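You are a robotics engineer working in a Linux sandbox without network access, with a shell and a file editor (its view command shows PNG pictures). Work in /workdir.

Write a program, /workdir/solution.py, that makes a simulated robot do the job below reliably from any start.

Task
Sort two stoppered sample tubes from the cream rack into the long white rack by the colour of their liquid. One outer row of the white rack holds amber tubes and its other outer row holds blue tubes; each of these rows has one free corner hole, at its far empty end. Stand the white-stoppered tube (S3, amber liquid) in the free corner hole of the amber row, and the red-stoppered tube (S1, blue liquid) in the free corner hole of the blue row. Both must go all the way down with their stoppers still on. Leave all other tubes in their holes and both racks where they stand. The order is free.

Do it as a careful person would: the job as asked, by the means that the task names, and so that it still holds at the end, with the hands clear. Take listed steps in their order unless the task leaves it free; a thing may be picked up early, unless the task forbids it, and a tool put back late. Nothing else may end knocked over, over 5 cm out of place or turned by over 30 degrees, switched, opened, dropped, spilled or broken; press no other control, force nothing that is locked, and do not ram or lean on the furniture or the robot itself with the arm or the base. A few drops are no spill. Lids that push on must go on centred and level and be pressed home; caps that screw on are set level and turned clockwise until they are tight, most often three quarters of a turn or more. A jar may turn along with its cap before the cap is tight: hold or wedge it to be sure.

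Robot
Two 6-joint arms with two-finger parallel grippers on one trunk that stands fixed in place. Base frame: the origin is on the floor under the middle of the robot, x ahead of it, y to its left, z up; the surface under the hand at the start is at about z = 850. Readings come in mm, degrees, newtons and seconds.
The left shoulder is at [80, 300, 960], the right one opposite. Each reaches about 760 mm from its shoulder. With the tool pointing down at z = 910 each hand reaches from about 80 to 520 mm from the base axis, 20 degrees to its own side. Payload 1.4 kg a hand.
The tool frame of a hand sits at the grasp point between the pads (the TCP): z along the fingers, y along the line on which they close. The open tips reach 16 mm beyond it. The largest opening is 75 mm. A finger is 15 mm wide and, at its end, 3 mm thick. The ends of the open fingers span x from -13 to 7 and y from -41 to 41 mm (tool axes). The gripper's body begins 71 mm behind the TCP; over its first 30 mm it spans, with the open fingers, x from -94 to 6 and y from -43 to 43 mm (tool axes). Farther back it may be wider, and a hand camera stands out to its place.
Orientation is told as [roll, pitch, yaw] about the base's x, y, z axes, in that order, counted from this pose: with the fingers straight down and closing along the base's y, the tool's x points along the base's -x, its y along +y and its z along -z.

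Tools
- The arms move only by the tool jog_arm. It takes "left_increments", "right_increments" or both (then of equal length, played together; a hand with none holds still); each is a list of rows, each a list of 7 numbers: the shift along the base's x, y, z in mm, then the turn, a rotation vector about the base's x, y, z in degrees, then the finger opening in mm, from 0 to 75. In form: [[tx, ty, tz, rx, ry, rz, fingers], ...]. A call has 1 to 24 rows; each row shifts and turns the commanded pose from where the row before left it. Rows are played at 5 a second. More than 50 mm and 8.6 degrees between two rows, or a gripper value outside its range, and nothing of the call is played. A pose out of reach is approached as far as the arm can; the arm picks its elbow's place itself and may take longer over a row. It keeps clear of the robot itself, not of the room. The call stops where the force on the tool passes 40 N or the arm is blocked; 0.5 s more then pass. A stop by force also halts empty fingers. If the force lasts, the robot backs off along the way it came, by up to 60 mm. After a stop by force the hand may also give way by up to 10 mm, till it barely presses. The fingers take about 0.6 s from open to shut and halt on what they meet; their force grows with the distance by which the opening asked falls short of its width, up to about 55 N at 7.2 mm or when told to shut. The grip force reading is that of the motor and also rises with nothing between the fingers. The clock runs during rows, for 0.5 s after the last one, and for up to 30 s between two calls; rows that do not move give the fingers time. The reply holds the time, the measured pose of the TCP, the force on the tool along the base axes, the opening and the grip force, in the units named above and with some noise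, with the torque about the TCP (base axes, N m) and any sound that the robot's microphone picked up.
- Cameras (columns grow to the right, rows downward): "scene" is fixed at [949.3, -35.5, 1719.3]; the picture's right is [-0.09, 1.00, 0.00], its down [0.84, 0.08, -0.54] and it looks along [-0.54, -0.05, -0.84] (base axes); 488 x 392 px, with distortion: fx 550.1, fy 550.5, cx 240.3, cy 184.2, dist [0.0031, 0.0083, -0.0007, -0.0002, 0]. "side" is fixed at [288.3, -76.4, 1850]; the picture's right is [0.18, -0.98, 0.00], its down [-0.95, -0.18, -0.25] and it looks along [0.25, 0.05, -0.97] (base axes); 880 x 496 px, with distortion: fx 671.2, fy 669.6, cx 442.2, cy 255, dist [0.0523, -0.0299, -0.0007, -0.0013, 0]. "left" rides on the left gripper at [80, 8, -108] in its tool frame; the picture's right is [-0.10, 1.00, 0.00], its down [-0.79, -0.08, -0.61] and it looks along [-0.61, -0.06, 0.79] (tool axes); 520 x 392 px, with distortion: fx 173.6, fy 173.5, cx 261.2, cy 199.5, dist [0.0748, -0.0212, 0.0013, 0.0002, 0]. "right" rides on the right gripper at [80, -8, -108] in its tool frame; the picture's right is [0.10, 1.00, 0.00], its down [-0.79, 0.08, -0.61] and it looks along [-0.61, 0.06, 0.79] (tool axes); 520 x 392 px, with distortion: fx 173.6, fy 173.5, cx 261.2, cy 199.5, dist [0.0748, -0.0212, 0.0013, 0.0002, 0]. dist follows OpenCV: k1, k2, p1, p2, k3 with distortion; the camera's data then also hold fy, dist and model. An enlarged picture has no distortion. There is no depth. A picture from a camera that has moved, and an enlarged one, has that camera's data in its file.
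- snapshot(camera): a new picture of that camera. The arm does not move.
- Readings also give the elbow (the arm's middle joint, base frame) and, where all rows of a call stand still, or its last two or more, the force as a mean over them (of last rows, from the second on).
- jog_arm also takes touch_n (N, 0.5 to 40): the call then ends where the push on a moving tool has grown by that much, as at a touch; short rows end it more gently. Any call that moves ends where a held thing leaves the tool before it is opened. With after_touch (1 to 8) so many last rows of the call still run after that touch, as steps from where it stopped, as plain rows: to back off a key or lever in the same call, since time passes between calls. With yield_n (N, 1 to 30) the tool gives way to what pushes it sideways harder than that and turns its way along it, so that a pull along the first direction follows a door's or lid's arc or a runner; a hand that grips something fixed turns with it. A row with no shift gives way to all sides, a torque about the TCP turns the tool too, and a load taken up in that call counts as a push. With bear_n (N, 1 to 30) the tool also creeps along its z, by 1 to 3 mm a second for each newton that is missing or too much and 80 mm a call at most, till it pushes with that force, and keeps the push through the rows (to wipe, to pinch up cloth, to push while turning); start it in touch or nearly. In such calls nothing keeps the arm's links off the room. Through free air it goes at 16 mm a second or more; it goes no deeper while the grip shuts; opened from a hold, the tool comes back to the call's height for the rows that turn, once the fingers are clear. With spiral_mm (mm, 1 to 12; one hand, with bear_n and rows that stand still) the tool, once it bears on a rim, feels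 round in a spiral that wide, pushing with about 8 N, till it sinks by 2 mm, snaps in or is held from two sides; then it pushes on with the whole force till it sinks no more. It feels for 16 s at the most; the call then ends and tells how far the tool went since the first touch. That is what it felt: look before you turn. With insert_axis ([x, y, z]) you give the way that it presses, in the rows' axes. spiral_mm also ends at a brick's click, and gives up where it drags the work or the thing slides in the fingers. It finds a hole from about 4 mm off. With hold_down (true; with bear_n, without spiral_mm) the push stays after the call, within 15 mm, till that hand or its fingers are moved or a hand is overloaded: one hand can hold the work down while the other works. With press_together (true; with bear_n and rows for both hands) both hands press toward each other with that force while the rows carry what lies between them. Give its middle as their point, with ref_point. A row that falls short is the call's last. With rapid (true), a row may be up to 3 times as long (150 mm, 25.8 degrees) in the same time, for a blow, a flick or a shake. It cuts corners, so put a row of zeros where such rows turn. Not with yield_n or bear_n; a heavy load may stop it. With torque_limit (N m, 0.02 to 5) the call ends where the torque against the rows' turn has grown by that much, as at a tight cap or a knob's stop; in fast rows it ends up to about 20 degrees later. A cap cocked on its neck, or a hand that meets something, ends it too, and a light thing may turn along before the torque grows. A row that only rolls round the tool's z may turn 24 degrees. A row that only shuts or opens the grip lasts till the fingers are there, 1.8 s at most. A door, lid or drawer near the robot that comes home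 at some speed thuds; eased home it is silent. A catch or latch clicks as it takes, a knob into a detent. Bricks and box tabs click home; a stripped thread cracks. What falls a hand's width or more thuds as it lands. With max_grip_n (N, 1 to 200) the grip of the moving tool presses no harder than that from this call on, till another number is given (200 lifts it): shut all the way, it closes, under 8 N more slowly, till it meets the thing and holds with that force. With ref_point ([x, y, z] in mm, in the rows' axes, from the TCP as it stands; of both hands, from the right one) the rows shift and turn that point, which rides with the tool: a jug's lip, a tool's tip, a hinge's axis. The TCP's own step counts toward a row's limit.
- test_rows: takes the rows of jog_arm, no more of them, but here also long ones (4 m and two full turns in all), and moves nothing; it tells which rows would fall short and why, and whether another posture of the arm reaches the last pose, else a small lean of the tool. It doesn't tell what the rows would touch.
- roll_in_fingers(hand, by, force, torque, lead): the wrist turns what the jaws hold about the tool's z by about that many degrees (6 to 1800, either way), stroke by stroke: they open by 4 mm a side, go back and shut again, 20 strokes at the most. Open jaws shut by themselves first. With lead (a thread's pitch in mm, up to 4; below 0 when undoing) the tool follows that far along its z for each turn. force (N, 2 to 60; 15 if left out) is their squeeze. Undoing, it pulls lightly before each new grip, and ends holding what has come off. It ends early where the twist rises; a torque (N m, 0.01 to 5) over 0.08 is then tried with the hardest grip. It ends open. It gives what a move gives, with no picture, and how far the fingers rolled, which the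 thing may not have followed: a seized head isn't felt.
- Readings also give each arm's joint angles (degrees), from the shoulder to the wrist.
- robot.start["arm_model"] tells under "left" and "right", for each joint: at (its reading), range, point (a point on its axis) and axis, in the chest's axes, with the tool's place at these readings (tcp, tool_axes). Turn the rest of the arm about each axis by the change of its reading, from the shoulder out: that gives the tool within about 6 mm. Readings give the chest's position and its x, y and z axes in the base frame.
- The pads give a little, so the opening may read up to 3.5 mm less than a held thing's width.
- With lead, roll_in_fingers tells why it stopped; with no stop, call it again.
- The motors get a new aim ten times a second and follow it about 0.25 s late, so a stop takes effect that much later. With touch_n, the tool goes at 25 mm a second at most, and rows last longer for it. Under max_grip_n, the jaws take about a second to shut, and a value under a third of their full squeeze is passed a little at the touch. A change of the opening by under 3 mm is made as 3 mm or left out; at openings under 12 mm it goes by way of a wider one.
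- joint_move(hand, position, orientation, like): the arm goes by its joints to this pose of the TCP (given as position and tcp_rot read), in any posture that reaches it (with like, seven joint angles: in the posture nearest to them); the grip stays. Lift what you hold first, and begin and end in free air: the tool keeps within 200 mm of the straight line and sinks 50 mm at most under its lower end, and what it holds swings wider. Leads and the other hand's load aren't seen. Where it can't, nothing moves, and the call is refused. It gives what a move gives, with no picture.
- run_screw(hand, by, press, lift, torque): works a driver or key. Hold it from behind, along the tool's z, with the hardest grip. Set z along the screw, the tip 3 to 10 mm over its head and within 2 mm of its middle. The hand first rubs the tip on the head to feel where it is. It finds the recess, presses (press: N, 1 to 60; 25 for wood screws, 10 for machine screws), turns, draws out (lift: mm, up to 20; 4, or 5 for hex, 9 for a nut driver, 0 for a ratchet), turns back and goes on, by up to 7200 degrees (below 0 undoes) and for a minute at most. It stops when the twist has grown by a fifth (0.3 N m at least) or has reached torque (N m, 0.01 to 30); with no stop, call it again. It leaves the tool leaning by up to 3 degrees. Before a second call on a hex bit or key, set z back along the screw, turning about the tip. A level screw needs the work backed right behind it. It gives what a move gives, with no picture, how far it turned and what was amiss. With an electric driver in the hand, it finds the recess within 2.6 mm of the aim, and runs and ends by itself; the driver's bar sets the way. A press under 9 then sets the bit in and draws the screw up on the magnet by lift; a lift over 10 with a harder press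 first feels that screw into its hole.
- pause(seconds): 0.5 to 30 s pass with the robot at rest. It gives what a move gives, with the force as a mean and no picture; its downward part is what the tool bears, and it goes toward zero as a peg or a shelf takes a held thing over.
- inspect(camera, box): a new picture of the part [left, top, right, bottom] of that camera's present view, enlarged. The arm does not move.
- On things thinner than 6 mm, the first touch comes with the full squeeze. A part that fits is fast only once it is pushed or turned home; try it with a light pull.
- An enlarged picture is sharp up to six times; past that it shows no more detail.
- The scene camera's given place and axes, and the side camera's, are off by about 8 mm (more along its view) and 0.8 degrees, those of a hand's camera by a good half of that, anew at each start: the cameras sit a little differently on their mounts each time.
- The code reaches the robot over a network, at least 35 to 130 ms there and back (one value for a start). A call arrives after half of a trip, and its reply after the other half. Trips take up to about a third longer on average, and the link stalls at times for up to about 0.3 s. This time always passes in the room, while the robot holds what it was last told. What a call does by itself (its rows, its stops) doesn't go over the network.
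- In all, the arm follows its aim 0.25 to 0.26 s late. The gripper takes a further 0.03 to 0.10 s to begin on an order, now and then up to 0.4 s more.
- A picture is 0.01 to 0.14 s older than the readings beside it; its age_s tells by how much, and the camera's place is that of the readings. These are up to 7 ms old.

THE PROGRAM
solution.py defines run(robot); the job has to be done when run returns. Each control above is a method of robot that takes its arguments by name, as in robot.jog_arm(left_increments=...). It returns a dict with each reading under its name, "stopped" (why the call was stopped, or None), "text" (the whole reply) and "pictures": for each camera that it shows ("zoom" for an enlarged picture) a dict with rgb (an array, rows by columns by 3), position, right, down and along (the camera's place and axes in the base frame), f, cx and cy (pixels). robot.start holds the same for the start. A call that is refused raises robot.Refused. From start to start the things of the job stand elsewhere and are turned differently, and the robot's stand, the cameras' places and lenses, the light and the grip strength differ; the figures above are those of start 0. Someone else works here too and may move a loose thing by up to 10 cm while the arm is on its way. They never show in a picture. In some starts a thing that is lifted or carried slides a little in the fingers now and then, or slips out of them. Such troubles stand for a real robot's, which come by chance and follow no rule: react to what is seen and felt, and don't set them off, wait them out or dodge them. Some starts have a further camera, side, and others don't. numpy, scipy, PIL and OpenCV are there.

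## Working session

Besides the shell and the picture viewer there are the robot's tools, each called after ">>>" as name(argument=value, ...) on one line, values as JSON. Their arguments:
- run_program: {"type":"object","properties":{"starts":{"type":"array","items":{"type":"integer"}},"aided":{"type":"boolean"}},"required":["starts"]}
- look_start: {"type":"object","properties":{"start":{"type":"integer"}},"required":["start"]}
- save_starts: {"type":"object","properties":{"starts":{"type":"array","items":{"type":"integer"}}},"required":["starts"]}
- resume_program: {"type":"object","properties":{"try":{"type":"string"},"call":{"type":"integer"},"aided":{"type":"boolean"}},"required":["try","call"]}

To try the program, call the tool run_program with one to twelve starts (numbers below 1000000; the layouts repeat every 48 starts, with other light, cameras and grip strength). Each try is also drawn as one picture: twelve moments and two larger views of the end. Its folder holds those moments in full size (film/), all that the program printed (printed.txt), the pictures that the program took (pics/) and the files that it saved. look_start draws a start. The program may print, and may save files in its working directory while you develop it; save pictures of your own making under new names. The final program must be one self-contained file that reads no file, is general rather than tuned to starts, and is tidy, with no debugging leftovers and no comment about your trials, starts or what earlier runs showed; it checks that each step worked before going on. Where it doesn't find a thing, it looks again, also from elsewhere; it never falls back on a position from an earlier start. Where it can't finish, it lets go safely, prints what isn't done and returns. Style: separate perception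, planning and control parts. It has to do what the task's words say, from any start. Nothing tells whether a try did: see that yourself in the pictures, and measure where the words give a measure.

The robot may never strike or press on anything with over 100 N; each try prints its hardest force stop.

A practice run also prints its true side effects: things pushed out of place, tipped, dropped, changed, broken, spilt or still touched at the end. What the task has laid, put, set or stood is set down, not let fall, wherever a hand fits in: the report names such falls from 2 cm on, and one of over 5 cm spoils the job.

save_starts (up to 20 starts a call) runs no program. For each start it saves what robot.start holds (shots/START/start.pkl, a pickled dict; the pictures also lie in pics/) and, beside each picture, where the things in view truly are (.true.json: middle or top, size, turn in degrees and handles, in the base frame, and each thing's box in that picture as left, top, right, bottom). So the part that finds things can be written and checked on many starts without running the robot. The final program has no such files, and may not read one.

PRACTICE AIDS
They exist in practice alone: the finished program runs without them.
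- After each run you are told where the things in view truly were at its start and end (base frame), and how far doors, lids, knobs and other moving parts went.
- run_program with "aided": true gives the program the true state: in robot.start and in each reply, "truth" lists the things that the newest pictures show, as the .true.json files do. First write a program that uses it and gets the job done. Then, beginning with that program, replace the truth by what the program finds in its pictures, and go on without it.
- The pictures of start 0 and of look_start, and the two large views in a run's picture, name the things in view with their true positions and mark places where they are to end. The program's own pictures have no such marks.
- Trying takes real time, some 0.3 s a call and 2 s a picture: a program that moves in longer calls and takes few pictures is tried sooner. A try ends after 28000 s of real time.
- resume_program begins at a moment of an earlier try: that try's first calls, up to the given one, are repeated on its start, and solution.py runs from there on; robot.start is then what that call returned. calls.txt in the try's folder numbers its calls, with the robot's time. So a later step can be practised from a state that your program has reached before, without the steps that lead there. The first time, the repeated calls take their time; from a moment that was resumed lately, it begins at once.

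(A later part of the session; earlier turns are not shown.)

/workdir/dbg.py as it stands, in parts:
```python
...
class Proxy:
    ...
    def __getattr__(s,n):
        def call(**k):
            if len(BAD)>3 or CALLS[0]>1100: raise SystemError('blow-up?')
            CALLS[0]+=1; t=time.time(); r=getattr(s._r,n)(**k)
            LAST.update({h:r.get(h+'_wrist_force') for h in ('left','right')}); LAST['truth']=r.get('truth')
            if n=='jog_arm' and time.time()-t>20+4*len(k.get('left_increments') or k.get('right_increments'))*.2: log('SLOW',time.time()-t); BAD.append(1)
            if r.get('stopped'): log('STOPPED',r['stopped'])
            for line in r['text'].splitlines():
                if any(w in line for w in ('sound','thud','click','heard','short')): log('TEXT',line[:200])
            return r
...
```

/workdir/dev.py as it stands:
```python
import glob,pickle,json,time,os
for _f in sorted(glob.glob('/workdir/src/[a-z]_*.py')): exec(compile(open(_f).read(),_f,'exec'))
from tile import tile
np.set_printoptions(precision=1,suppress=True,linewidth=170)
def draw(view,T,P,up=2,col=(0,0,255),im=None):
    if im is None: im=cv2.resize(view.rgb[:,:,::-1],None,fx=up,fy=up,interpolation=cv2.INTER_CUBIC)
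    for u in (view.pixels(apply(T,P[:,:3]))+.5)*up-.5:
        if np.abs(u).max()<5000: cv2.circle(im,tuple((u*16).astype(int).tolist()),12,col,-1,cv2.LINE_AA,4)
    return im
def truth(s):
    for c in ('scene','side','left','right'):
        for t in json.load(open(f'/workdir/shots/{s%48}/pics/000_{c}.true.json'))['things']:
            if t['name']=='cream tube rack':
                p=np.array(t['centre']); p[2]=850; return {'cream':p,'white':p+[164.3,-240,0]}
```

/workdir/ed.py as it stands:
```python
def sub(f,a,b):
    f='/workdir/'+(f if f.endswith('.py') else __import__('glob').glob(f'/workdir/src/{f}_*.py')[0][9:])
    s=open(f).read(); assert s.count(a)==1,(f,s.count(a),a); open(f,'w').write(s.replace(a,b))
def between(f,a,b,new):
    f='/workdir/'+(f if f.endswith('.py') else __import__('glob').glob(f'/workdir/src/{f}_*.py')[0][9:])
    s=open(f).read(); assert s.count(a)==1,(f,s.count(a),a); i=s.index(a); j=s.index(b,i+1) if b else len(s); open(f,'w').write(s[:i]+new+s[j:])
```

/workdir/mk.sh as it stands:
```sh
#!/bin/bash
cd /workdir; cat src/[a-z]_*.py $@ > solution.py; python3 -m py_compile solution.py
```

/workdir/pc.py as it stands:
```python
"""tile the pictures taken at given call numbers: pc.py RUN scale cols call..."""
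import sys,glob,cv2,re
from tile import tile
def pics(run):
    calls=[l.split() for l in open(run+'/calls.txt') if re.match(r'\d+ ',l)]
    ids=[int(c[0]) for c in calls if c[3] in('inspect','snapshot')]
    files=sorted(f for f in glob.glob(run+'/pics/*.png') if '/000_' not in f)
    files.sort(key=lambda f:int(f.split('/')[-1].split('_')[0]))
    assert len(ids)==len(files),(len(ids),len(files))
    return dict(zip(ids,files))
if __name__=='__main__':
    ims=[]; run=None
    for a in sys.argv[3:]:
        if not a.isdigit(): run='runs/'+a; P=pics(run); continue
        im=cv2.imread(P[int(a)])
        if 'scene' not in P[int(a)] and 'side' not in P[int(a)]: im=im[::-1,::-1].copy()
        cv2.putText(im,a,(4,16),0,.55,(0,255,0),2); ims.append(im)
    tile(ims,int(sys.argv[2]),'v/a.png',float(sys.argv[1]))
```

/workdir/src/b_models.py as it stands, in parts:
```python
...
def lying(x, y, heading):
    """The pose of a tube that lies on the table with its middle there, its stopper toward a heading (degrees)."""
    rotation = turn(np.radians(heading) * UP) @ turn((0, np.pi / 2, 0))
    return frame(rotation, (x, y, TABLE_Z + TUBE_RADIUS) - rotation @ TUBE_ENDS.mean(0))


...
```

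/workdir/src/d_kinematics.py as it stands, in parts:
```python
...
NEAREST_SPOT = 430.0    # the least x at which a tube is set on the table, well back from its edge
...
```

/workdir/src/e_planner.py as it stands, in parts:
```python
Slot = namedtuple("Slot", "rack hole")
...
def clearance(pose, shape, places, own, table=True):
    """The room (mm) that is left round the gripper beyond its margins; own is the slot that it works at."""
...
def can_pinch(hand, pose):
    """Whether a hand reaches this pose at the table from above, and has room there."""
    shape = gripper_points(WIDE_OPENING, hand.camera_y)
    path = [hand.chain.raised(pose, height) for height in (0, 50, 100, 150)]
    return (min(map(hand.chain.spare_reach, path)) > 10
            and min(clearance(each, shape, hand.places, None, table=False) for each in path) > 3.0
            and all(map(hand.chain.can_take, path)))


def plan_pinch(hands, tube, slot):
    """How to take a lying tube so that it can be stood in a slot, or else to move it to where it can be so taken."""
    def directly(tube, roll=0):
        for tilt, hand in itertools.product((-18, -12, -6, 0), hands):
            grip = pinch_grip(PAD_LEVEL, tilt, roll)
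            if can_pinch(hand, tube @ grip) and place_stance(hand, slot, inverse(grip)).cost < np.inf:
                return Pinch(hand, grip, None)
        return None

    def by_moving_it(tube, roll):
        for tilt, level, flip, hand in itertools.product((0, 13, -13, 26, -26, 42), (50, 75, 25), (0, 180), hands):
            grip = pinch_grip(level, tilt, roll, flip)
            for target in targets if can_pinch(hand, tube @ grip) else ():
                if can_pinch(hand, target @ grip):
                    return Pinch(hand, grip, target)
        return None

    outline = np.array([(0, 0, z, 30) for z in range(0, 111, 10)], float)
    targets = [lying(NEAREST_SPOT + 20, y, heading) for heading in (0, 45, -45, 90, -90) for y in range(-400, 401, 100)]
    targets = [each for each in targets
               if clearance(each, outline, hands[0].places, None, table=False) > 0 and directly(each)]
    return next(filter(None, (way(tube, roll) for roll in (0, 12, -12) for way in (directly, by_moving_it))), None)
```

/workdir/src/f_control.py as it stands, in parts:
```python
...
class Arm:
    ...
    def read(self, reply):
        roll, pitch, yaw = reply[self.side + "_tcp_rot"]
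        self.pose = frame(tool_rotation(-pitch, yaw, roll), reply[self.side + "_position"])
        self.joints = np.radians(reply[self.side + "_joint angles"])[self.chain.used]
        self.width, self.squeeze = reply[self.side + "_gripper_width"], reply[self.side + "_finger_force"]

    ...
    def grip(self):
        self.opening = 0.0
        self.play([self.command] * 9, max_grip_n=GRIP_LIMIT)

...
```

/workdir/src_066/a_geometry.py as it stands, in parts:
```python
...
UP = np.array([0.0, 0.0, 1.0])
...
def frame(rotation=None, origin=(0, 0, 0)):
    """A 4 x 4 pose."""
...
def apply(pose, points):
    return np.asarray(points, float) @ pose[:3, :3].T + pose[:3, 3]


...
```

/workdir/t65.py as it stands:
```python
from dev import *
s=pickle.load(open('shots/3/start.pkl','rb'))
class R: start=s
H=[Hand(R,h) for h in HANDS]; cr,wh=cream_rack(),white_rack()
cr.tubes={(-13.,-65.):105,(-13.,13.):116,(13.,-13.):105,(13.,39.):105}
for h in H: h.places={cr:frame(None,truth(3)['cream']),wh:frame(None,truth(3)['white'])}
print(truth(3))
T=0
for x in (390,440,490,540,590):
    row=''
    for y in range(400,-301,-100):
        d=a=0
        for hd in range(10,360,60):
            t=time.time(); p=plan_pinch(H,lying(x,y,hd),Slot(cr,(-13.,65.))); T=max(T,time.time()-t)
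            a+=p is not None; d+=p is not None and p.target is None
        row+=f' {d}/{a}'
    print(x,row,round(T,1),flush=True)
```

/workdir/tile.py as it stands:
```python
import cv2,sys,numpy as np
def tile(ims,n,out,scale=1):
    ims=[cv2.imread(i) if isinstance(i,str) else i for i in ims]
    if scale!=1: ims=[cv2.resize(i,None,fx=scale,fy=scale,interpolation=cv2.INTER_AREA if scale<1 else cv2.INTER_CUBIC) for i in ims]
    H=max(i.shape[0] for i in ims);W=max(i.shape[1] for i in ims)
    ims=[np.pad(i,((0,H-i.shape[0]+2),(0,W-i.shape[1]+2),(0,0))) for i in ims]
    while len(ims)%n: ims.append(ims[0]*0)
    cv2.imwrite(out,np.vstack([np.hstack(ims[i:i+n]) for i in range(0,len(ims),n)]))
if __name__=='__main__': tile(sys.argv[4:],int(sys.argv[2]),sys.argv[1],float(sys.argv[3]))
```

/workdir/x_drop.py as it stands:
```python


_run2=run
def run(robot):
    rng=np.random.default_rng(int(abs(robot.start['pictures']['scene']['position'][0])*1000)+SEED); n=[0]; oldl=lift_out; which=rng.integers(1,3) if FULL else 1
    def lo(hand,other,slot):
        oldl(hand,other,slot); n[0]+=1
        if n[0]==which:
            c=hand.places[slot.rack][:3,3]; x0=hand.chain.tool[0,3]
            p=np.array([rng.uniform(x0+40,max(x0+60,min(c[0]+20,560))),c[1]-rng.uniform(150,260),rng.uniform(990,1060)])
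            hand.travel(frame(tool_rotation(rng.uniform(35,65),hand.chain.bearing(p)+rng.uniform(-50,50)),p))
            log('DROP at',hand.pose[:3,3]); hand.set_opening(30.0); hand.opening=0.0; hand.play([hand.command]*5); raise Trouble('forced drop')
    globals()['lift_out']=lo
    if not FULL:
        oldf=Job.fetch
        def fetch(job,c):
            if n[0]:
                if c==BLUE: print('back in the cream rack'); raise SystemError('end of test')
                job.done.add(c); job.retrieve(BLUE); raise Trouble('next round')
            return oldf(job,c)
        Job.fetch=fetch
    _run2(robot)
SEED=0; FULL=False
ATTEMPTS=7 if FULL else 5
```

```bash
cd /workdir; for s in 4820 4826 4803; do echo == $s; sed -n '/DROP/,$p' runs/068_start$s/log.txt | grep -E "DROP|lying|pinch|TROUBLE|GRIP|SLOW|lay_down|>> place|held|STOP|TEXT|let_go|placing" | cut -c1-150 | head -42; done
```

```text
== 4820
[67] DROP at [441.9 -110.7 1001.1]
[68] TEXT heard: thud
[69] TROUBLE forced drop None
[109] lying [493.7 -108.1 855.9] hd 166 el 0.2 score 0.46 doubt 4.0 [0.1 -2.7 14.2]
[109] lying [501.7 -110.4 856.] hd -15 el 0.1 score 0.82 doubt 4.0 [-0. 2.1 -5.9]
[109] pinch ('right', array([-11.7, 0. , 46.4]), array([13., 0.]), 'flip', np.False_, '[450. -400. 856.] hd 0 el 0.0')
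[111] >> pinch_up
[113] lying [501. -118.9 848.4] hd -12 el -0.5 score 0.73 doubt 12.0 [7.7 -8.3 1.6]
[115] lying [502.6 -118.9 848.7] hd -12 el 0.0 score 0.73 doubt 5.4 [-0.4 0.2 1.6]
[117] lying [503.6 -118.1 849.2] hd -12 el 0.4 score 0.69 doubt 3.3 [-0.5 1. 0.8]
[119] lying [505. -119.9 850.1] hd -12 el 0.6 score 0.68 doubt 2.7 [-0.9 -1.4 1.7]
[121] lying [506. -120.5 851.1] hd -12 el 0.6 score 0.65 doubt 2.6 [-1. -0.5 1.1]
[123] lying [506.1 -120.9 851.5] hd -12 el 0.5 score 0.60 doubt 1.8 [-0.3 -0.3 0.2]
[124] SLOW 29.498007774353027
[125] lying [505.2 -121.3 851.5] hd -12 el 0.4 score 0.61 doubt 1.9 [-0.1 -0.5 -0.8]
[127] lying [504.5 -122. 851.4] hd -12 el 0.1 score 0.62 doubt 1.9 [0.1 -0.8 -0.6]
[129] lying [504.2 -122.1 851.2] hd -12 el 0.2 score 0.60 doubt 1.9 [0.2 -0.2 -0.3]
[131] lying [503.7 -121.8 850.8] hd -11 el -0.1 score 0.61 doubt 1.8 [0.5 0.2 -0.6]
[133] lying [502.9 -122. 850.2] hd -11 el -0.2 score 0.63 doubt 1.7 [0.5 -0.3 -0.7]
[135] lying [502.2 -122.6 849.7] hd -12 el -0.2 score 0.63 doubt 1.7 [0.6 -0.8 -0.5]
[137] lying [502. -122.4 849.] hd -12 el -0.4 score 0.62 doubt 1.6 [0.7 0.2 -0.3]
[139] lying [501.8 -121.9 848.6] hd -12 el -0.4 score 0.65 doubt 1.6 [0.4 0.4 -0.3]
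[139] TROUBLE the hand doesn't come to rest at the tube None
[140] SLOW 51.703611850738525
[141] SLOW 57.26571798324585
[142] SLOW 44.21452522277832
== 4826
[64] DROP at [413.8 193. 1031.8]
[65] TEXT heard: thud
[66] TROUBLE forced drop None
[101] lying [450.3 171.9 856.] hd 134 el -0.0 score 0.43 doubt 4.0 [-0. 3.4 13.1]
[101] lying [456.4 166. 856.] hd -45 el 0.3 score 0.78 doubt 4.0 [0. -3.3 -4.6]
[101] pinch ('left', array([-10.5, 0. , 50.]), array([0., 0.]), 'flip', np.False_, '[450. 100. 856.] hd 90 el 0.0')
[103] >> pinch_up
[106] lying [462. 160.1 860.3] hd -44 el 0.6 score 0.67 doubt 12.0 [-4.3 -0.2 8.1]
[108] lying [461.5 159.4 860.] hd -45 el 0.5 score 0.67 doubt 4.2 [0.4 -0.9 0.1]
[110] lying [461.9 159.8 859.7] hd -45 el 0.6 score 0.68 doubt 3.3 [0.3 0.6 -0.]
[112] lying [463.3 160.6 858.7] hd -44 el -0.1 score 0.66 doubt 2.9 [1. 1.5 0.4]
[114] lying [462.1 161.5 858.9] hd -45 el 0.5 score 0.60 doubt 2.6 [-0.2 -0.2 -1.5]
[116] lying [462.4 161.9 858.9] hd -44 el 0.5 score 0.55 doubt 2.1 [0. 0.5 -0.1]
[118] lying [462.9 162.1 858.8] hd -44 el 0.8 score 0.57 doubt 1.9 [0.1 0.5 0.1]
[120] lying [462.6 161.8 858.6] hd -45 el 0.8 score 0.57 doubt 1.7 [0.2 -0.5 -0.]
[121] GRIP 11.9 6.8
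[123] << pinch_up None
[123] >> lay_down
[137] << lay_down None
[137] TROUBLE next round None
[174] lying [442.1 112.1 856.] hd 90 el 0.3 score 0.64 doubt 4.0 [0. 1.9 -2.9]
[174] lying [441.3 103.9 856.] hd -90 el 0.1 score 0.40 doubt 4.0 [-0. -2.7 11.1]
[174] pinch ('left', array([-11.9, 0. , 84.9]), array([-18., 0.]), 'flip', np.False_, None)
[176] >> pinch_up
[179] lying [449.2 100.6 863.9] hd 90 el 0.3 score 0.58 doubt 12.0 [-8. -7. -11.5]
[181] lying [449.6 101.1 863.5] hd 90 el 0.6 score 0.72 doubt 4.0 [0.4 -0.4 0.5]
[183] lying [450. 101.6 862.7] hd 90 el 0.8 score 0.67 doubt 3.1 [0.8 -0.4 0.4]
[185] lying [450.2 101.5 861.6] hd 90 el 0.9 score 0.64 doubt 2.9 [1. -0.2 -0.1]
[187] lying [450.3 102.9 860.] hd 90 el 0.6 score 0.64 doubt 2.5 [1.6 -0.1 1.4]
[189] lying [451.5 104.5 859.8] hd 91 el 0.4 score 0.65 doubt 2.2 [0.2 -1.1 1.6]
[191] lying [451.9 105.4 859.6] hd 91 el 0.1 score 0.62 doubt 1.8 [0.2 -0.4 0.9]
[193] lying [452.4 105.7 859.7] hd 90 el -0.0 score 0.63 doubt 1.6 [-0.1 -0.5 0.4]
[195] lying [452.1 106.1 859.6] hd 91 el -0.4 score 0.65 doubt 1.6 [0.1 0.4 0.3]
[196] GRIP 11.9 6.5
[197] STOPPED stopped in row 22 (left hand): the held thing left the tool; the commanded pose is now the measured one
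[197] TROUBLE the left arm was stopped: stopped in row 22 (left hand): the held thing left the tool; the commanded pose is now the measured one None
[235] lying [447.6 119. 856.] hd 91 el 0.5 score 0.64 doubt 4.0 [0. 2.4 -3.]
[235] lying [447.1 110.8 856.] hd -90 el 0.1 score 0.39 doubt 4.0 [-0. -2.9 11.2]
[235] pinch ('left', array([-11.9, 0. , 84.9]), array([-18., 0.]), 'flip', np.False_, None)
[237] >> pinch_up
[240] lying [455.2 108.7 864.] hd 91 el 0.6 score 0.60 doubt 12.0 [-8.1 -7.5 -10.3]
[242] lying [455.4 108.2 863.3] hd 90 el 0.8 score 0.73 doubt 4.3 [0.7 -0.2 -0.5]
== 4803
[67] DROP at [481.2 -34.1 1051.]
[68] TEXT heard: thud, thud
[69] TROUBLE forced drop None
[105] lying [507. -64.5 856.] hd 120 el 0.4 score 0.49 doubt 4.0 [0. -3.5 11.9]
[105] lying [511. -71.8 856.1] hd -61 el 0.4 score 0.84 doubt 4.0 [-0.1 3. -3.5]
[105] pinch ('left', array([-11.9, 0. , 18.]), array([26., 0.]), 'flip', np.False_, '[450. -100. 856.] hd 0 el 0.0')
[107] >> pinch_up
[110] lying [504.8 -85.1 863.9] hd -64 el 1.3 score 0.73 doubt 12.0 [-7.7 -11.9 8.6]
[112] lying [503.2 -83.1 865.1] hd -65 el 2.5 score 0.66 doubt 3.9 [-1.3 -0.5 -2.5]
[114] lying [502.1 -83.2 864.9] hd -65 el 2.6 score 0.67 doubt 4.1 [0.1 -1. -0.4]
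[116] lying [503.9 -81.8 865.2] hd -65 el 3.1 score 0.67 doubt 2.7 [-0.3 2.2 -0.5]
[118] lying [504.7 -80.5 865.1] hd -65 el 3.4 score 0.64 doubt 2.4 [0.1 1.3 -0.8]
[120] lying [504.7 -80.4 864.6] hd -65 el 2.9 score 0.58 doubt 2.3 [0.5 0. -0.2]
[122] lying [504.7 -80.6 864.6] hd -65 el 3.1 score 0.60 doubt 1.8 [0. -0. 0.2]
[124] lying [504.4 -80.5 864.3] hd -65 el 3.0 score 0.60 doubt 1.5 [0.3 -0.3 -0.2]
[125] GRIP 11.6 6.2
[127] lying [504.9 -80.9 864.4] hd -65 el 2.9 score 0.59 doubt 1.6 [-0.1 0.3 0.5]
[129] lying [504.2 -81.4 864.3] hd -65 el 2.9 score 0.59 doubt 1.6 [0.1 -0.9 0.2]
[130] GRIP 11.0 19.4
[132] lying [506.1 -81.2 864.5] hd -64 el 3.0 score 0.61 doubt 1.6 [-0.2 1.8 0.6]
[133] GRIP 11.1 20.6
[135] lying [505.1 -81.9 864.5] hd -64 el 3.0 score 0.60 doubt 1.6 [-0. -1.1 0.2]
[137] lying [504.4 -83.2 865.] hd -64 el 3.2 score 0.61 doubt 1.6 [-0.4 -1.2 0.9]
[138] GRIP 11.4 6.8
[140] << pinch_up None
[140] >> lay_down
[153] << lay_down None
[153] TROUBLE next round None
[191] lying [461.7 -93.3 856.1] hd 4 el 0.3 score 0.86 doubt 4.0 [-0.1 -1.9 -2.4]
[191] lying [433.2 -95.2 856.] hd -176 el -0.3 score 0.48 doubt 4.0 [-0. 2.3 30.9]
[191] pinch ('right', array([-10.5, 0. , 50.]), array([0., 0.]), 'flip', np.False_, '[450. -400. 856.] hd 0 el 0.0')
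[193] >> pinch_up
[195] lying [452.2 -81.6 868.7] hd 6 el 1.2 score 0.78 doubt 12.0 [-12.7 12.4 -8.5]
[197] lying [451.6 -79.6 867.4] hd 6 el 0.6 score 0.75 doubt 4.0 [1.3 2.1 -0.4]
[199] lying [451.2 -79.2 866.1] hd 6 el 0.1 score 0.77 doubt 3.3 [1.3 0.5 -0.3]
[201] lying [451.4 -80.2 864.8] hd 6 el -0.5 score 0.78 doubt 2.9 [1.3 -1. 0.1]
[203] lying [451.1 -80.3 864.] hd 7 el -0.8 score 0.73 doubt 2.8 [0.9 -0.1 -0.3]
[205] lying [450.8 -79.9 863.5] hd 7 el -1.1 score 0.65 doubt 2.2 [0.5 0.5 -0.2]
[207] lying [451.7 -81.5 863.5] hd 6 el -1.1 score 0.63 doubt 1.8 [-0. -1.7 0.7]
[208] GRIP 11.4 7.5
[210] << pinch_up None
[210] >> lay_down
```

```bash
cd /workdir; python3 pc.py 0.75 4 068_start4820 113 117 121 123 125 129 133 139; cp v/a.png v/b.png; python3 pc.py 0.75 4 068_start4826 118 120 191 193 195; python3 - <<'E'
import cv2,numpy as np
a,b=cv2.imread('v/b.png'),cv2.imread('v/a.png')
w=max(a.shape[1],b.shape[1]); f=lambda x:np.pad(x,((0,0),(0,w-x.shape[1]),(0,0)))
cv2.imwrite('v/a.png',np.vstack([f(a),f(b)]))
E
ls runs/068_start4820/film | head -20; sed -n '/DROP/,$p' runs/068_start4803/log.txt | grep -E "pinch|TROUBLE|GRIP|SLOW|lay_down|>> place|held|STOP|TEXT|let_go|placing" | cut -c1-150 | tail -n +17
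```

```text
00_0s.png
01_18s.png
02_32s.png
03_50s.png
04_71s.png
05_88s.png
06_101s.png
07_119s.png
08_145s.png
09_172s.png
10_209s.png
11_244s.png
[210] >> lay_down
[224] << lay_down None
[256] pinch ('right', array([-10.5, 0. , 80.]), array([0., 0.]), 'flip', np.False_, None)
[258] >> pinch_up
[275] GRIP 11.7 6.7
[277] << pinch_up None
[277] >> place
[284] held 90.3 [-8.3 0.1 79.5] z 1065 11.7 7.0
[287] placing right 63 p90 a-16 now 90 spare 29 rel 25
[290] held 90.3 [-8.4 0.1 79.5] z 1076 11.7 7.0
[294] TROUBLE the right camera doesn't see the cream rack where it should be [0.22, 0.2, 0.17]
[302] TROUBLE the right camera doesn't see the cream rack where it should be [0.29, 0.17, 0.29]
[309] placing right 66 p91 a-16 now 91 spare 46 rel 26
[377] << let_go None
```

View /workdir/v/a.png

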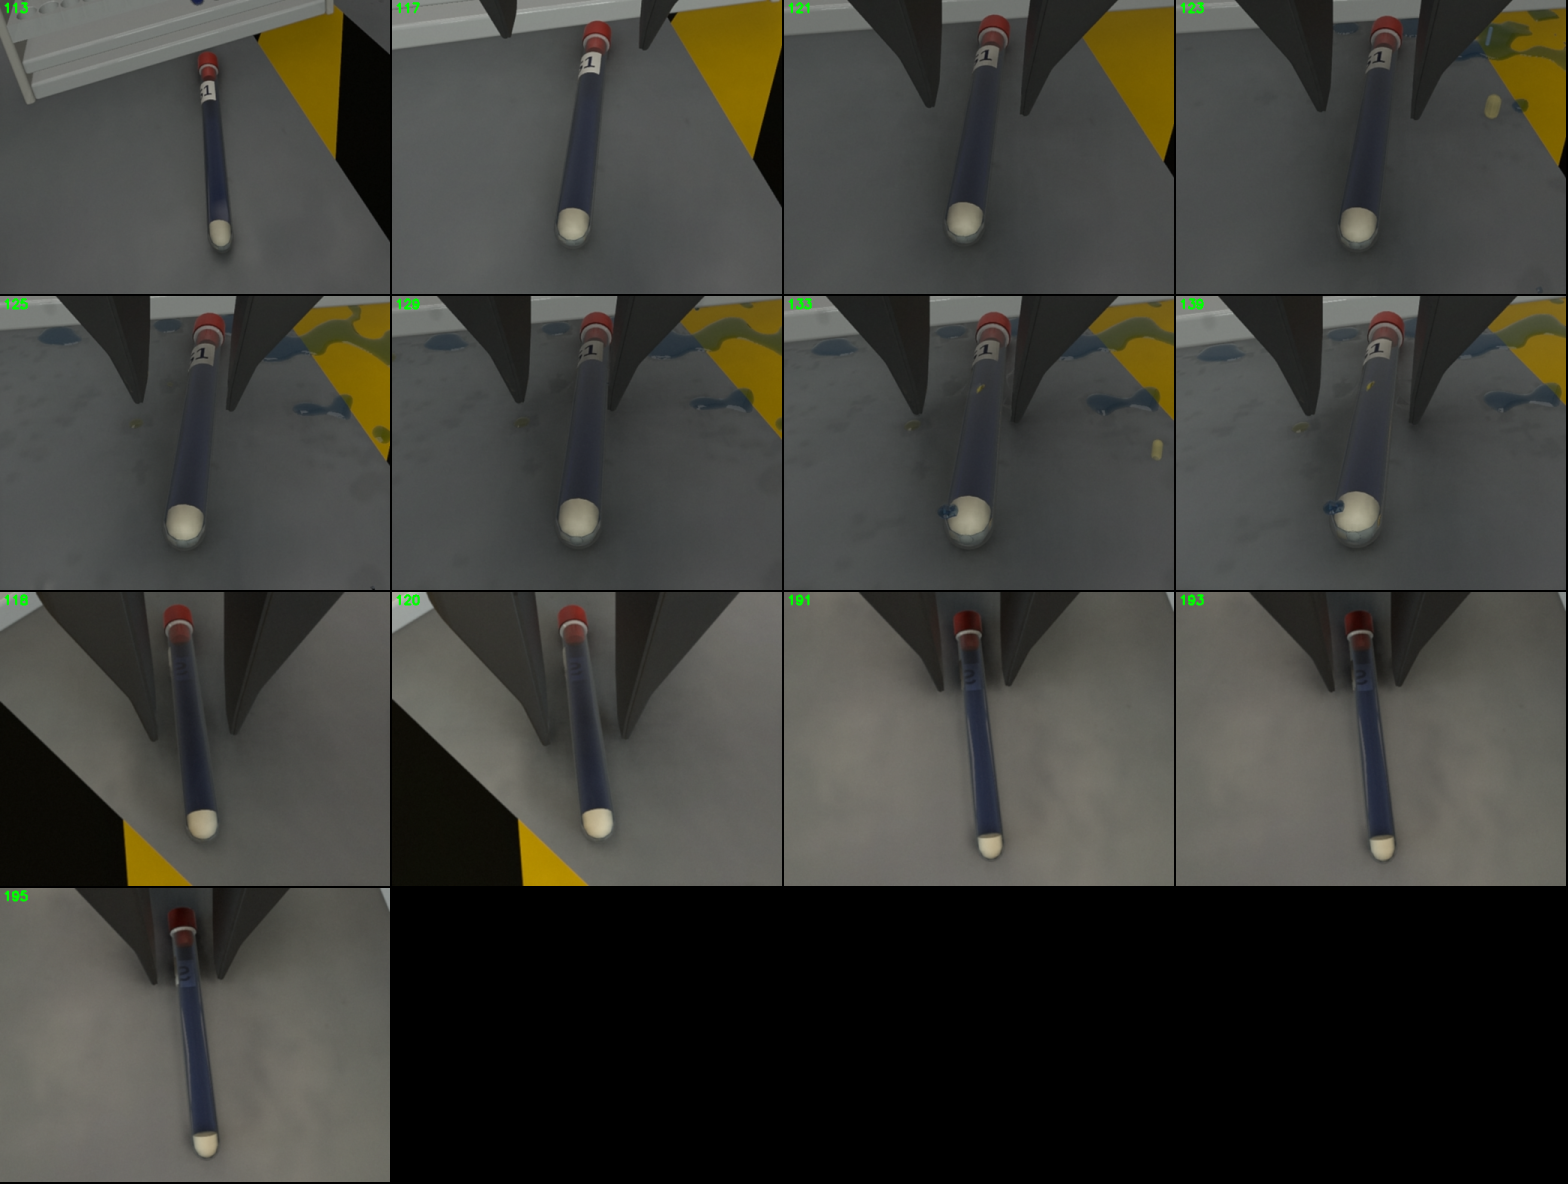

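```bash
cd /workdir; cat > /tmp/e.py <<'E'
from ed import *
sub('e','''    """Whether a hand reaches this pose at the table from above, and has room there."""''','''    """Whether a hand reaches this pose at the table from above, and keeps well away from the racks there."""''')
sub('e','''table=False) for each in path) > 3.0''','''table=False) for each in path) > 22.0''')
sub('e','''itertools.product((-18, -12, -6, 0), hands)''','''itertools.product((-5, 0), hands)''')
sub('e','''    outline = np.array([(0, 0, z, 30) for z in range(0, 111, 10)], float)
    targets = [lying(NEAREST_SPOT + 20, y, heading) for heading in (0, 45, -45, 90, -90) for y in range(-400, 401, 100)]
    targets = [each for each in targets
               if clearance(each, outline, hands[0].places, None, table=False) > 0 and directly(each)]
''','''    def suits(target):      # even if the tube comes to lie a little farther off
        room = clearance(target, np.array([(0, 0, z, 0) for z in range(0, 111, 10)]), hands[0].places, None, False)
        return room > 30 and directly(frame(None, (20, 0, 0)) @ target)

    spots = itertools.product((0, 45, -45, 90, -90), range(-400, 401, 100))
    targets = list(filter(suits, (lying(NEAREST_SPOT + 15, y, heading) for heading, y in spots)))
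''')
E
PYTHONPATH=. python3 /tmp/e.py; ./mk.sh; timeout 550 python3 t65.py; cat > t70.py <<'E'
exec(open('t65.py').read().split('T=0')[0])
for s,t in ((3,(511,-72,-61)),(20,(502,-110,-15)),(20,(501,-94,0)),(26,(456,166,-45)),(27,(417,221,52))):
    for h in H: h.places={cr:frame(None,truth(s)['cream']),wh:frame(None,truth(s)['white'])}
    p=plan_pinch(H,lying(*t),Slot(cr,(-13.,65.)))
    print(s,t,p and (p.hand.side,p.grip[:3,3],np.degrees(np.arcsin(p.grip[[2,1],2])),p.target is not None and apply(p.target,55*UP)))
E
python3 t70.py
```

```text
{'cream': array([546., 190., 850.]), 'white': array([710.3, -50. , 850. ])}
390  5/6 3/6 2/6 3/6 5/6 4/6 5/6 4/6 2.2
440  5/6 2/6 1/6 1/6 2/6 4/6 5/6 4/6 3.0
490  3/6 1/6 0/2 1/4 0/6 2/6 4/6 4/6 3.0
540  1/6 1/2 0/0 0/0 0/6 1/6 2/6 1/6 3.0
590  2/6 0/0 0/0 0/0 0/2 1/6 2/6 0/6 3.0
{'cream': array([546., 190., 850.]), 'white': array([710.3, -50. , 850. ])}
3 (511, -72, -61) ('left', array([-11.9,   0. ,  18. ]), array([26.,  0.]), array([445., 400., 856.]))
20 (502, -110, -15) ('right', array([-11.9,   0. ,  18. ]), array([26.,  0.]), array([ 445., -400.,  856.]))
20 (501, -94, 0) ('right', array([-11.9,   0. ,  43. ]), array([26.,  0.]), array([ 445., -400.,  856.]))
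26 (456, 166, -45) ('left', array([-10.5,   0. ,  25. ]), array([0., 0.]), array([445., 100., 856.]))
27 (417, 221, 52) ('left', array([-11. ,   0. ,  81.4]), array([-5.,  0.]), False)
```

```bash
cd /workdir; cat > /tmp/e.py <<'E'
from ed import *
sub('e','''range(-400, 401, 100))''','''(-300, 300, -200, 200, -100, 100, 0, -400, 400))''')
E
PYTHONPATH=. python3 /tmp/e.py; sed -i 's/^SEED=0; FULL=False/SEED=0; FULL=True/' x_drop.py; sed -i 's/CALLS\[0\]>1100/CALLS[0]>1400/' dbg.py; ./mk.sh dbg.py x_drop.py
```

```text
(no output)
```

>>> run_program(starts=[4820,4826,4829,4808])

```text
start 4820: the program ran to its end; ended at 1169 s after 941 calls; force stops 0; side effects: none; picture: runs/069_start4820/film.png
truly, at the start (base frame, mm): sample tube middle [437.0, 136.0, 905.0], turned -90.0 degrees; white rack back row hole 15 top [647.0, -225.0, 887.0], turned -90.0 degrees; sample tube middle [437.0, 188.0, 905.0], turned -90.0 degrees; white rack front row hole 1 top [581.0, -13.0, 887.0], turned -90.0 degrees; tube stopper middle [437.0, 188.0, 957.0], turned -90.0 degrees; glass test tube middle [462.0, 161.0, 905.0], turned -90.0 degrees; tube stopper middle [437.0, 136.0, 957.0], turned -90.0 degrees; cream tube rack middle [450.0, 122.0, 881.0], turned -90.0 degrees; glass test tube middle [462.0, 110.0, 905.0], turned -90.0 degrees; glass test tube middle [583.0, -225.0, 937.0], turned -90.0 degrees; glass test tube middle [583.0, -210.0, 937.0], turned -90.0 degrees; glass test tube middle [583.0, -195.0, 937.0], turned -90.0 degrees; glass test tube middle [583.0, -180.0, 937.0], turned -90.0 degrees; glass test tube middle [582.0, -164.0, 937.0], turned -90.0 degrees; glass test tube middle [582.0, -149.0, 937.0], turned -90.0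 degrees; blank tube middle [437.0, 58.0, 905.0], turned -90.0 degrees
truly, at the end (base frame, mm): sample tube middle [647.0, -226.0, 937.0], turned -126.0 degrees; white rack back row hole 15 top [647.0, -225.0, 887.0], turned -90.0 degrees; sample tube middle [582.0, -12.0, 937.0], turned -83.0 degrees; white rack front row hole 1 top [581.0, -13.0, 887.0], turned -90.0 degrees; tube stopper middle [649.0, -227.0, 989.0], turned -126.0 degrees; glass test tube middle [583.0, -225.0, 937.0], turned -90.0 degrees; glass test tube middle [583.0, -210.0, 937.0], turned -90.0 degrees; glass test tube middle [583.0, -195.0, 937.0], turned -90.0 degrees; vortex mixer speed dial middle [578.0, 598.0, 883.0], turned to 0.0 degrees (shut 0.0, open 140.0); glass test tube middle [583.0, -180.0, 937.0], turned -90.0 degrees; vortex mixer mode dial middle [578.0, 653.0, 883.0], turned to 50.0 degrees (shut 0.0, open 100.0); glass test tube middle [583.0, -164.0, 937.0], turned -90.0 degrees; glass test tube middle [582.0, -149.0, 937.0], turned -90.0 degrees; glass test tube middle [582.0, -134.0, 937.0], turned -90.0 degrees; vortex mixer cup middle [677.0, 625.0, 951.0], slid to -0.0 (shut 0.0, open 3.0); controller power switch middle [637.0, -594.0, 913.0], turned to -9.0 degrees (shut -9.0, open 9.0)
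truly, parts that move: vortex mixer mode dial turns from 0 (shut) to 100 (open) degrees: 50 at the start, 50 to 50 on the way, 50 at the end; vortex mixer speed dial turns from 0 (shut) to 140 (open) degrees: 0 at the start, 0 to 0 on the way, 0 at the end; colorimeter filter dial turns from 0 (shut) to 110 (open) degrees: 0 at the start, 0 to 0 on the way, 0 at the end; controller test button slides from 0 (shut) to 2 (open) mm: -0 at the start, -0 to -0 on the way, -0 at the end; controller reset button slides from 0 (shut) to 2 (open) mm: -0 at the start, -0 to -0 on the way, -0 at the end; controller power switch turns from -9 (shut) to 9 (open) degrees: -9 at the start, -9 to -9 on the way, -9 at the end; controller mode selector turns from 0 (shut) to 60 (open) degrees: 0 at the start, 0 to 0 on the way, 0 at the end; vortex mixer cup slides from 0 (shut) to 3 (open) mm: -0 at the start, -0 to -0 on the way, -0 at the end
forced drop
the hand doesn't come to rest at the tube
S1 (blue, red stopper) is in its hole
S3 (amber, white stopper) is in its hole

start 4826: the program ran to its end; ended at 1042 s after 842 calls; force stops 0; side effects: none; picture: runs/069_start4826/film.png
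truly, at the start (base frame, mm): sample tube middle [437.0, 437.0, 905.0], turned -90.0 degrees; white rack back row hole 15 top [647.0, 77.0, 887.0], turned -90.0 degrees; sample tube middle [437.0, 489.0, 905.0], turned -90.0 degrees; white rack front row hole 1 top [581.0, 289.0, 887.0], turned -90.0 degrees; tube stopper middle [437.0, 489.0, 957.0], turned -90.0 degrees; glass test tube middle [462.0, 462.0, 905.0], turned -90.0 degrees; tube stopper middle [437.0, 437.0, 957.0], turned -90.0 degrees; cream tube rack middle [450.0, 423.0, 881.0], turned -90.0 degrees; glass test tube middle [462.0, 411.0, 905.0], turned -90.0 degrees; controller power switch middle [637.0, -544.0, 913.0], turned to -9.0 degrees (shut -9.0, open 9.0); blank tube middle [437.0, 359.0, 905.0], turned -90.0 degrees; vortex mixer speed dial middle [578.0, 648.0, 883.0], turned to 0.0 degrees (shut 0.0, open 140.0); controller test button middle [635.0, -609.0, 909.0], slid to -0.0 (shut 0.0, open 2.0); vortex mixer mode dial middle [578.0, 703.0, 883.0], turned to 50.0 degrees (shut 0.0, open 100.0); glass test tube middle [583.0, 77.0, 937.0], turned -90.0 degrees; controller reset button middle [633.0, -654.0, 909.0], slid to -0.0 (shut 0.0, open 2.0)
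truly, at the end (base frame, mm): sample tube middle [647.0, 76.0, 937.0], turned -126.0 degrees; white rack back row hole 15 top [647.0, 77.0, 887.0], turned -90.0 degrees; sample tube middle [582.0, 290.0, 937.0], turned -145.0 degrees; white rack front row hole 1 top [581.0, 289.0, 887.0], turned -90.0 degrees; glass test tube middle [461.0, 461.0, 905.0], turned -89.0 degrees; glass test tube middle [461.0, 409.0, 905.0], turned -89.0 degrees; cream tube rack middle [449.0, 423.0, 881.0], turned -89.0 degrees; blank tube middle [437.0, 357.0, 905.0], turned -89.0 degrees; vortex mixer speed dial middle [578.0, 648.0, 883.0], turned to 0.0 degrees (shut 0.0, open 140.0); controller power switch middle [637.0, -544.0, 913.0], turned to -9.0 degrees (shut -9.0, open 9.0); vortex mixer mode dial middle [578.0, 703.0, 883.0], turned to 50.0 degrees (shut 0.0, open 100.0); vortex mixer cup middle [677.0, 675.0, 951.0], slid to -0.0 (shut 0.0, open 3.0); tube stopper middle [582.0, 290.0, 989.0], turned -145.0 degrees; controller test button middle [635.0, -609.0, 909.0], slid to -0.0 (shut 0.0, open 2.0); vortex mixer middle [665.0, 675.0, 893.0], turned -90.0 degrees; controller reset button middle [633.0, -654.0, 909.0], slid to -0.0 (shut 0.0, open 2.0)
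truly, parts that move: controller power switch turns from -9 (shut) to 9 (open) degrees: -9 at the start, -9 to -9 on the way, -9 at the end; vortex mixer speed dial turns from 0 (shut) to 140 (open) degrees: 0 at the start, 0 to 0 on the way, 0 at the end; controller test button slides from 0 (shut) to 2 (open) mm: -0 at the start, -0 to -0 on the way, -0 at the end; vortex mixer mode dial turns from 0 (shut) to 100 (open) degrees: 50 at the start, 50 to 50 on the way, 50 at the end; controller reset button slides from 0 (shut) to 2 (open) mm: -0 at the start, -0 to -0 on the way, -0 at the end; colorimeter power switch turns from -9 (shut) to 9 (open) degrees: -9 at the start, -9 to -9 on the way, -9 at the end; colorimeter filter dial turns from 0 (shut) to 110 (open) degrees: 0 at the start, 0 to 0 on the way, 0 at the end; vortex mixer cup slides from 0 (shut) to 3 (open) mm: -0 at the start, -0 to -0 on the way, -0 at the end
forced drop
the left arm was stopped: stopped in row 24 (left hand): the held thing left the tool; the commanded pose is now the measured one
S1 (blue, red stopper) is in its hole
S3 (amber, white stopper) is in its hole

start 4829: the program ran to its end; ended at 994 s after 763 calls; force stops 0; side effects: none; picture: runs/069_start4829/film.png
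truly, at the start (base frame, mm): sample tube middle [530.0, 204.0, 905.0], turned -90.0 degrees; white rack back row hole 15 top [739.0, -156.0, 887.0], turned -90.0 degrees; sample tube middle [530.0, 256.0, 905.0], turned -90.0 degrees; white rack front row hole 1 top [673.0, 56.0, 887.0], turned -90.0 degrees; tube stopper middle [530.0, 256.0, 957.0], turned -90.0 degrees; glass test tube middle [555.0, 229.0, 905.0], turned -90.0 degrees; tube stopper middle [530.0, 204.0, 957.0], turned -90.0 degrees; cream tube rack middle [543.0, 190.0, 881.0], turned -90.0 degrees; glass test tube middle [555.0, 178.0, 905.0], turned -90.0 degrees; blank tube middle [530.0, 126.0, 905.0], turned -90.0 degrees; glass test tube middle [675.0, -156.0, 937.0], turned -90.0 degrees; glass test tube middle [675.0, -141.0, 937.0], turned -90.0 degrees; glass test tube middle [675.0, -126.0, 937.0], turned -90.0 degrees; glass test tube middle [675.0, -111.0, 937.0], turned -90.0 degrees; glass test tube middle [674.0, -95.0, 937.0], turned -90.0 degrees; vortex mixer speed dial middle [578.0, 598.0, 883.0], turned to 0.0 degrees (shut 0.0, open 140.0)
truly, at the end (base frame, mm): sample tube middle [738.0, -156.0, 937.0], turned -166.0 degrees; white rack back row hole 15 top [739.0, -156.0, 887.0], turned -90.0 degrees; sample tube middle [674.0, 56.0, 937.0], turned -91.0 degrees; white rack front row hole 1 top [673.0, 56.0, 887.0], turned -90.0 degrees; vortex mixer speed dial middle [578.0, 598.0, 883.0], turned to 0.0 degrees (shut 0.0, open 140.0); vortex mixer mode dial middle [578.0, 653.0, 883.0], turned to 50.0 degrees (shut 0.0, open 100.0); controller power switch middle [637.0, -594.0, 913.0], turned to -9.0 degrees (shut -9.0, open 9.0); glass test tube middle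 [675.0, -156.0, 937.0], turned -90.0 degrees; vortex mixer cup middle [677.0, 625.0, 951.0], slid to -0.0 (shut 0.0, open 3.0); glass test tube middle [675.0, -141.0, 937.0], turned -90.0 degrees; tube stopper middle [738.0, -155.0, 989.0], turned -166.0 degrees; glass test tube middle [675.0, -126.0, 937.0], turned -90.0 degrees; vortex mixer middle [665.0, 625.0, 893.0], turned -90.0 degrees; glass test tube middle [675.0, -111.0, 937.0], turned -90.0 degrees; colorimeter filter dial middle [614.0, 784.0, 921.0], turned to 0.0 degrees (shut 0.0, open 110.0); glass test tube middle [674.0, -95.0, 937.0], turned -90.0 degrees
truly, parts that move: vortex mixer speed dial turns from 0 (shut) to 140 (open) degrees: 0 at the start, 0 to 0 on the way, 0 at the end; controller power switch turns from -9 (shut) to 9 (open) degrees: -9 at the start, -9 to -9 on the way, -9 at the end; vortex mixer mode dial turns from 0 (shut) to 100 (open) degrees: 50 at the start, 50 to 50 on the way, 50 at the end; colorimeter filter dial turns from 0 (shut) to 110 (open) degrees: 0 at the start, 0 to 0 on the way, 0 at the end; vortex mixer cup slides from 0 (shut) to 3 (open) mm: -0 at the start, -0 to -0 on the way, -0 at the end; controller mode selector turns from 0 (shut) to 60 (open) degrees: 0 at the start, 0 to 0 on the way, 0 at the end; red emergency stop slides from 0 (shut) to 6 (open) mm: 0 at the start, 0 to 0 on the way, 0 at the end
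forced drop
the hand doesn't come to rest at the tube
S1 (blue, red stopper) is in its hole
S3 (amber, white stopper) is in its hole

start 4808: the program ran to its end; ended at 733 s after 467 calls; force stops 0; side effects: none; picture: runs/069_start4808/film.png
truly, at the start (base frame, mm): sample tube middle [437.0, 156.0, 905.0], turned -90.0 degrees; white rack back row hole 15 top [647.0, -204.0, 887.0], turned -90.0 degrees; sample tube middle [437.0, 208.0, 905.0], turned -90.0 degrees; white rack front row hole 1 top [581.0, 8.0, 887.0], turned -90.0 degrees; tube stopper middle [437.0, 208.0, 957.0], turned -90.0 degrees; glass test tube middle [462.0, 181.0, 905.0], turned -90.0 degrees; tube stopper middle [437.0, 156.0, 957.0], turned -90.0 degrees; cream tube rack middle [450.0, 142.0, 881.0], turned -90.0 degrees; glass test tube middle [462.0, 130.0, 905.0], turned -90.0 degrees; glass test tube middle [583.0, -204.0, 937.0], turned -90.0 degrees; glass test tube middle [583.0, -189.0, 937.0], turned -90.0 degrees; blank tube middle [437.0, 78.0, 905.0], turned -90.0 degrees; glass test tube middle [583.0, -174.0, 937.0], turned -90.0 degrees; glass test tube middle [583.0, -159.0, 937.0], turned -90.0 degrees; glass test tube middle [582.0, -143.0, 937.0], turned -90.0 degrees; glass test tube middle [582.0, -128.0, 937.0], turned -90.0 degrees
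truly, at the end (base frame, mm): sample tube middle [646.0, -204.0, 937.0], turned -122.0 degrees; white rack back row hole 15 top [647.0, -204.0, 887.0], turned -90.0 degrees; sample tube middle [411.0, -132.0, 857.0], turned 116.0 degrees; white rack front row hole 1 top [581.0, 8.0, 887.0], turned -90.0 degrees; tube stopper middle [646.0, -204.0, 989.0], turned -122.0 degrees; glass test tube middle [583.0, -204.0, 937.0], turned -90.0 degrees; glass test tube middle [583.0, -189.0, 937.0], turned -90.0 degrees; glass test tube middle [583.0, -174.0, 937.0], turned -90.0 degrees; glass test tube middle [583.0, -159.0, 937.0], turned -90.0 degrees; glass test tube middle [582.0, -143.0, 937.0], turned -90.0 degrees; controller power switch middle [637.0, -544.0, 913.0], turned to -9.0 degrees (shut -9.0, open 9.0); glass test tube middle [582.0, -128.0, 937.0], turned -90.0 degrees; glass test tube middle [582.0, -113.0, 937.0], turned -90.0 degrees; tube stopper middle [364.0, -154.0, 857.0], turned 116.0 degrees; controller test button middle [635.0, -609.0, 909.0], slid to -0.0 (shut 0.0, open 2.0); glass test tube middle [647.0, -97.0, 937.0], turned -90.0 degrees
truly, parts that move: vortex mixer speed dial turns from 0 (shut) to 140 (open) degrees: 0 at the start, 0 to 0 on the way, 0 at the end; controller reset button slides from 0 (shut) to 2 (open) mm: -0 at the start, -0 to -0 on the way, -0 at the end; controller test button slides from 0 (shut) to 2 (open) mm: -0 at the start, -0 to -0 on the way, -0 at the end; controller power switch turns from -9 (shut) to 9 (open) degrees: -9 at the start, -9 to -9 on the way, -9 at the end; vortex mixer mode dial turns from 0 (shut) to 100 (open) degrees: 50 at the start, 50 to 50 on the way, 50 at the end; vortex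 mixer cup slides from 0 (shut) to 3 (open) mm: -0 at the start, -0 to -0 on the way, -0 at the end; controller mode selector turns from 0 (shut) to 60 (open) degrees: 0 at the start, 0 to 0 on the way, 0 at the end; colorimeter filter dial turns from 0 (shut) to 110 (open) degrees: 0 at the start, 0 to 0 on the way, 0 at the end
forced drop
the fingers don't come down to the table
the tube doesn't show between the fingers
the tube doesn't show between the fingers
the tube doesn't show between the fingers
the tube doesn't show between the fingers
the tube doesn't show between the fingers
the tube doesn't show between the fingers
S1 (blue, red stopper) is NOT in its hole
S3 (amber, white stopper) is in its hole
```

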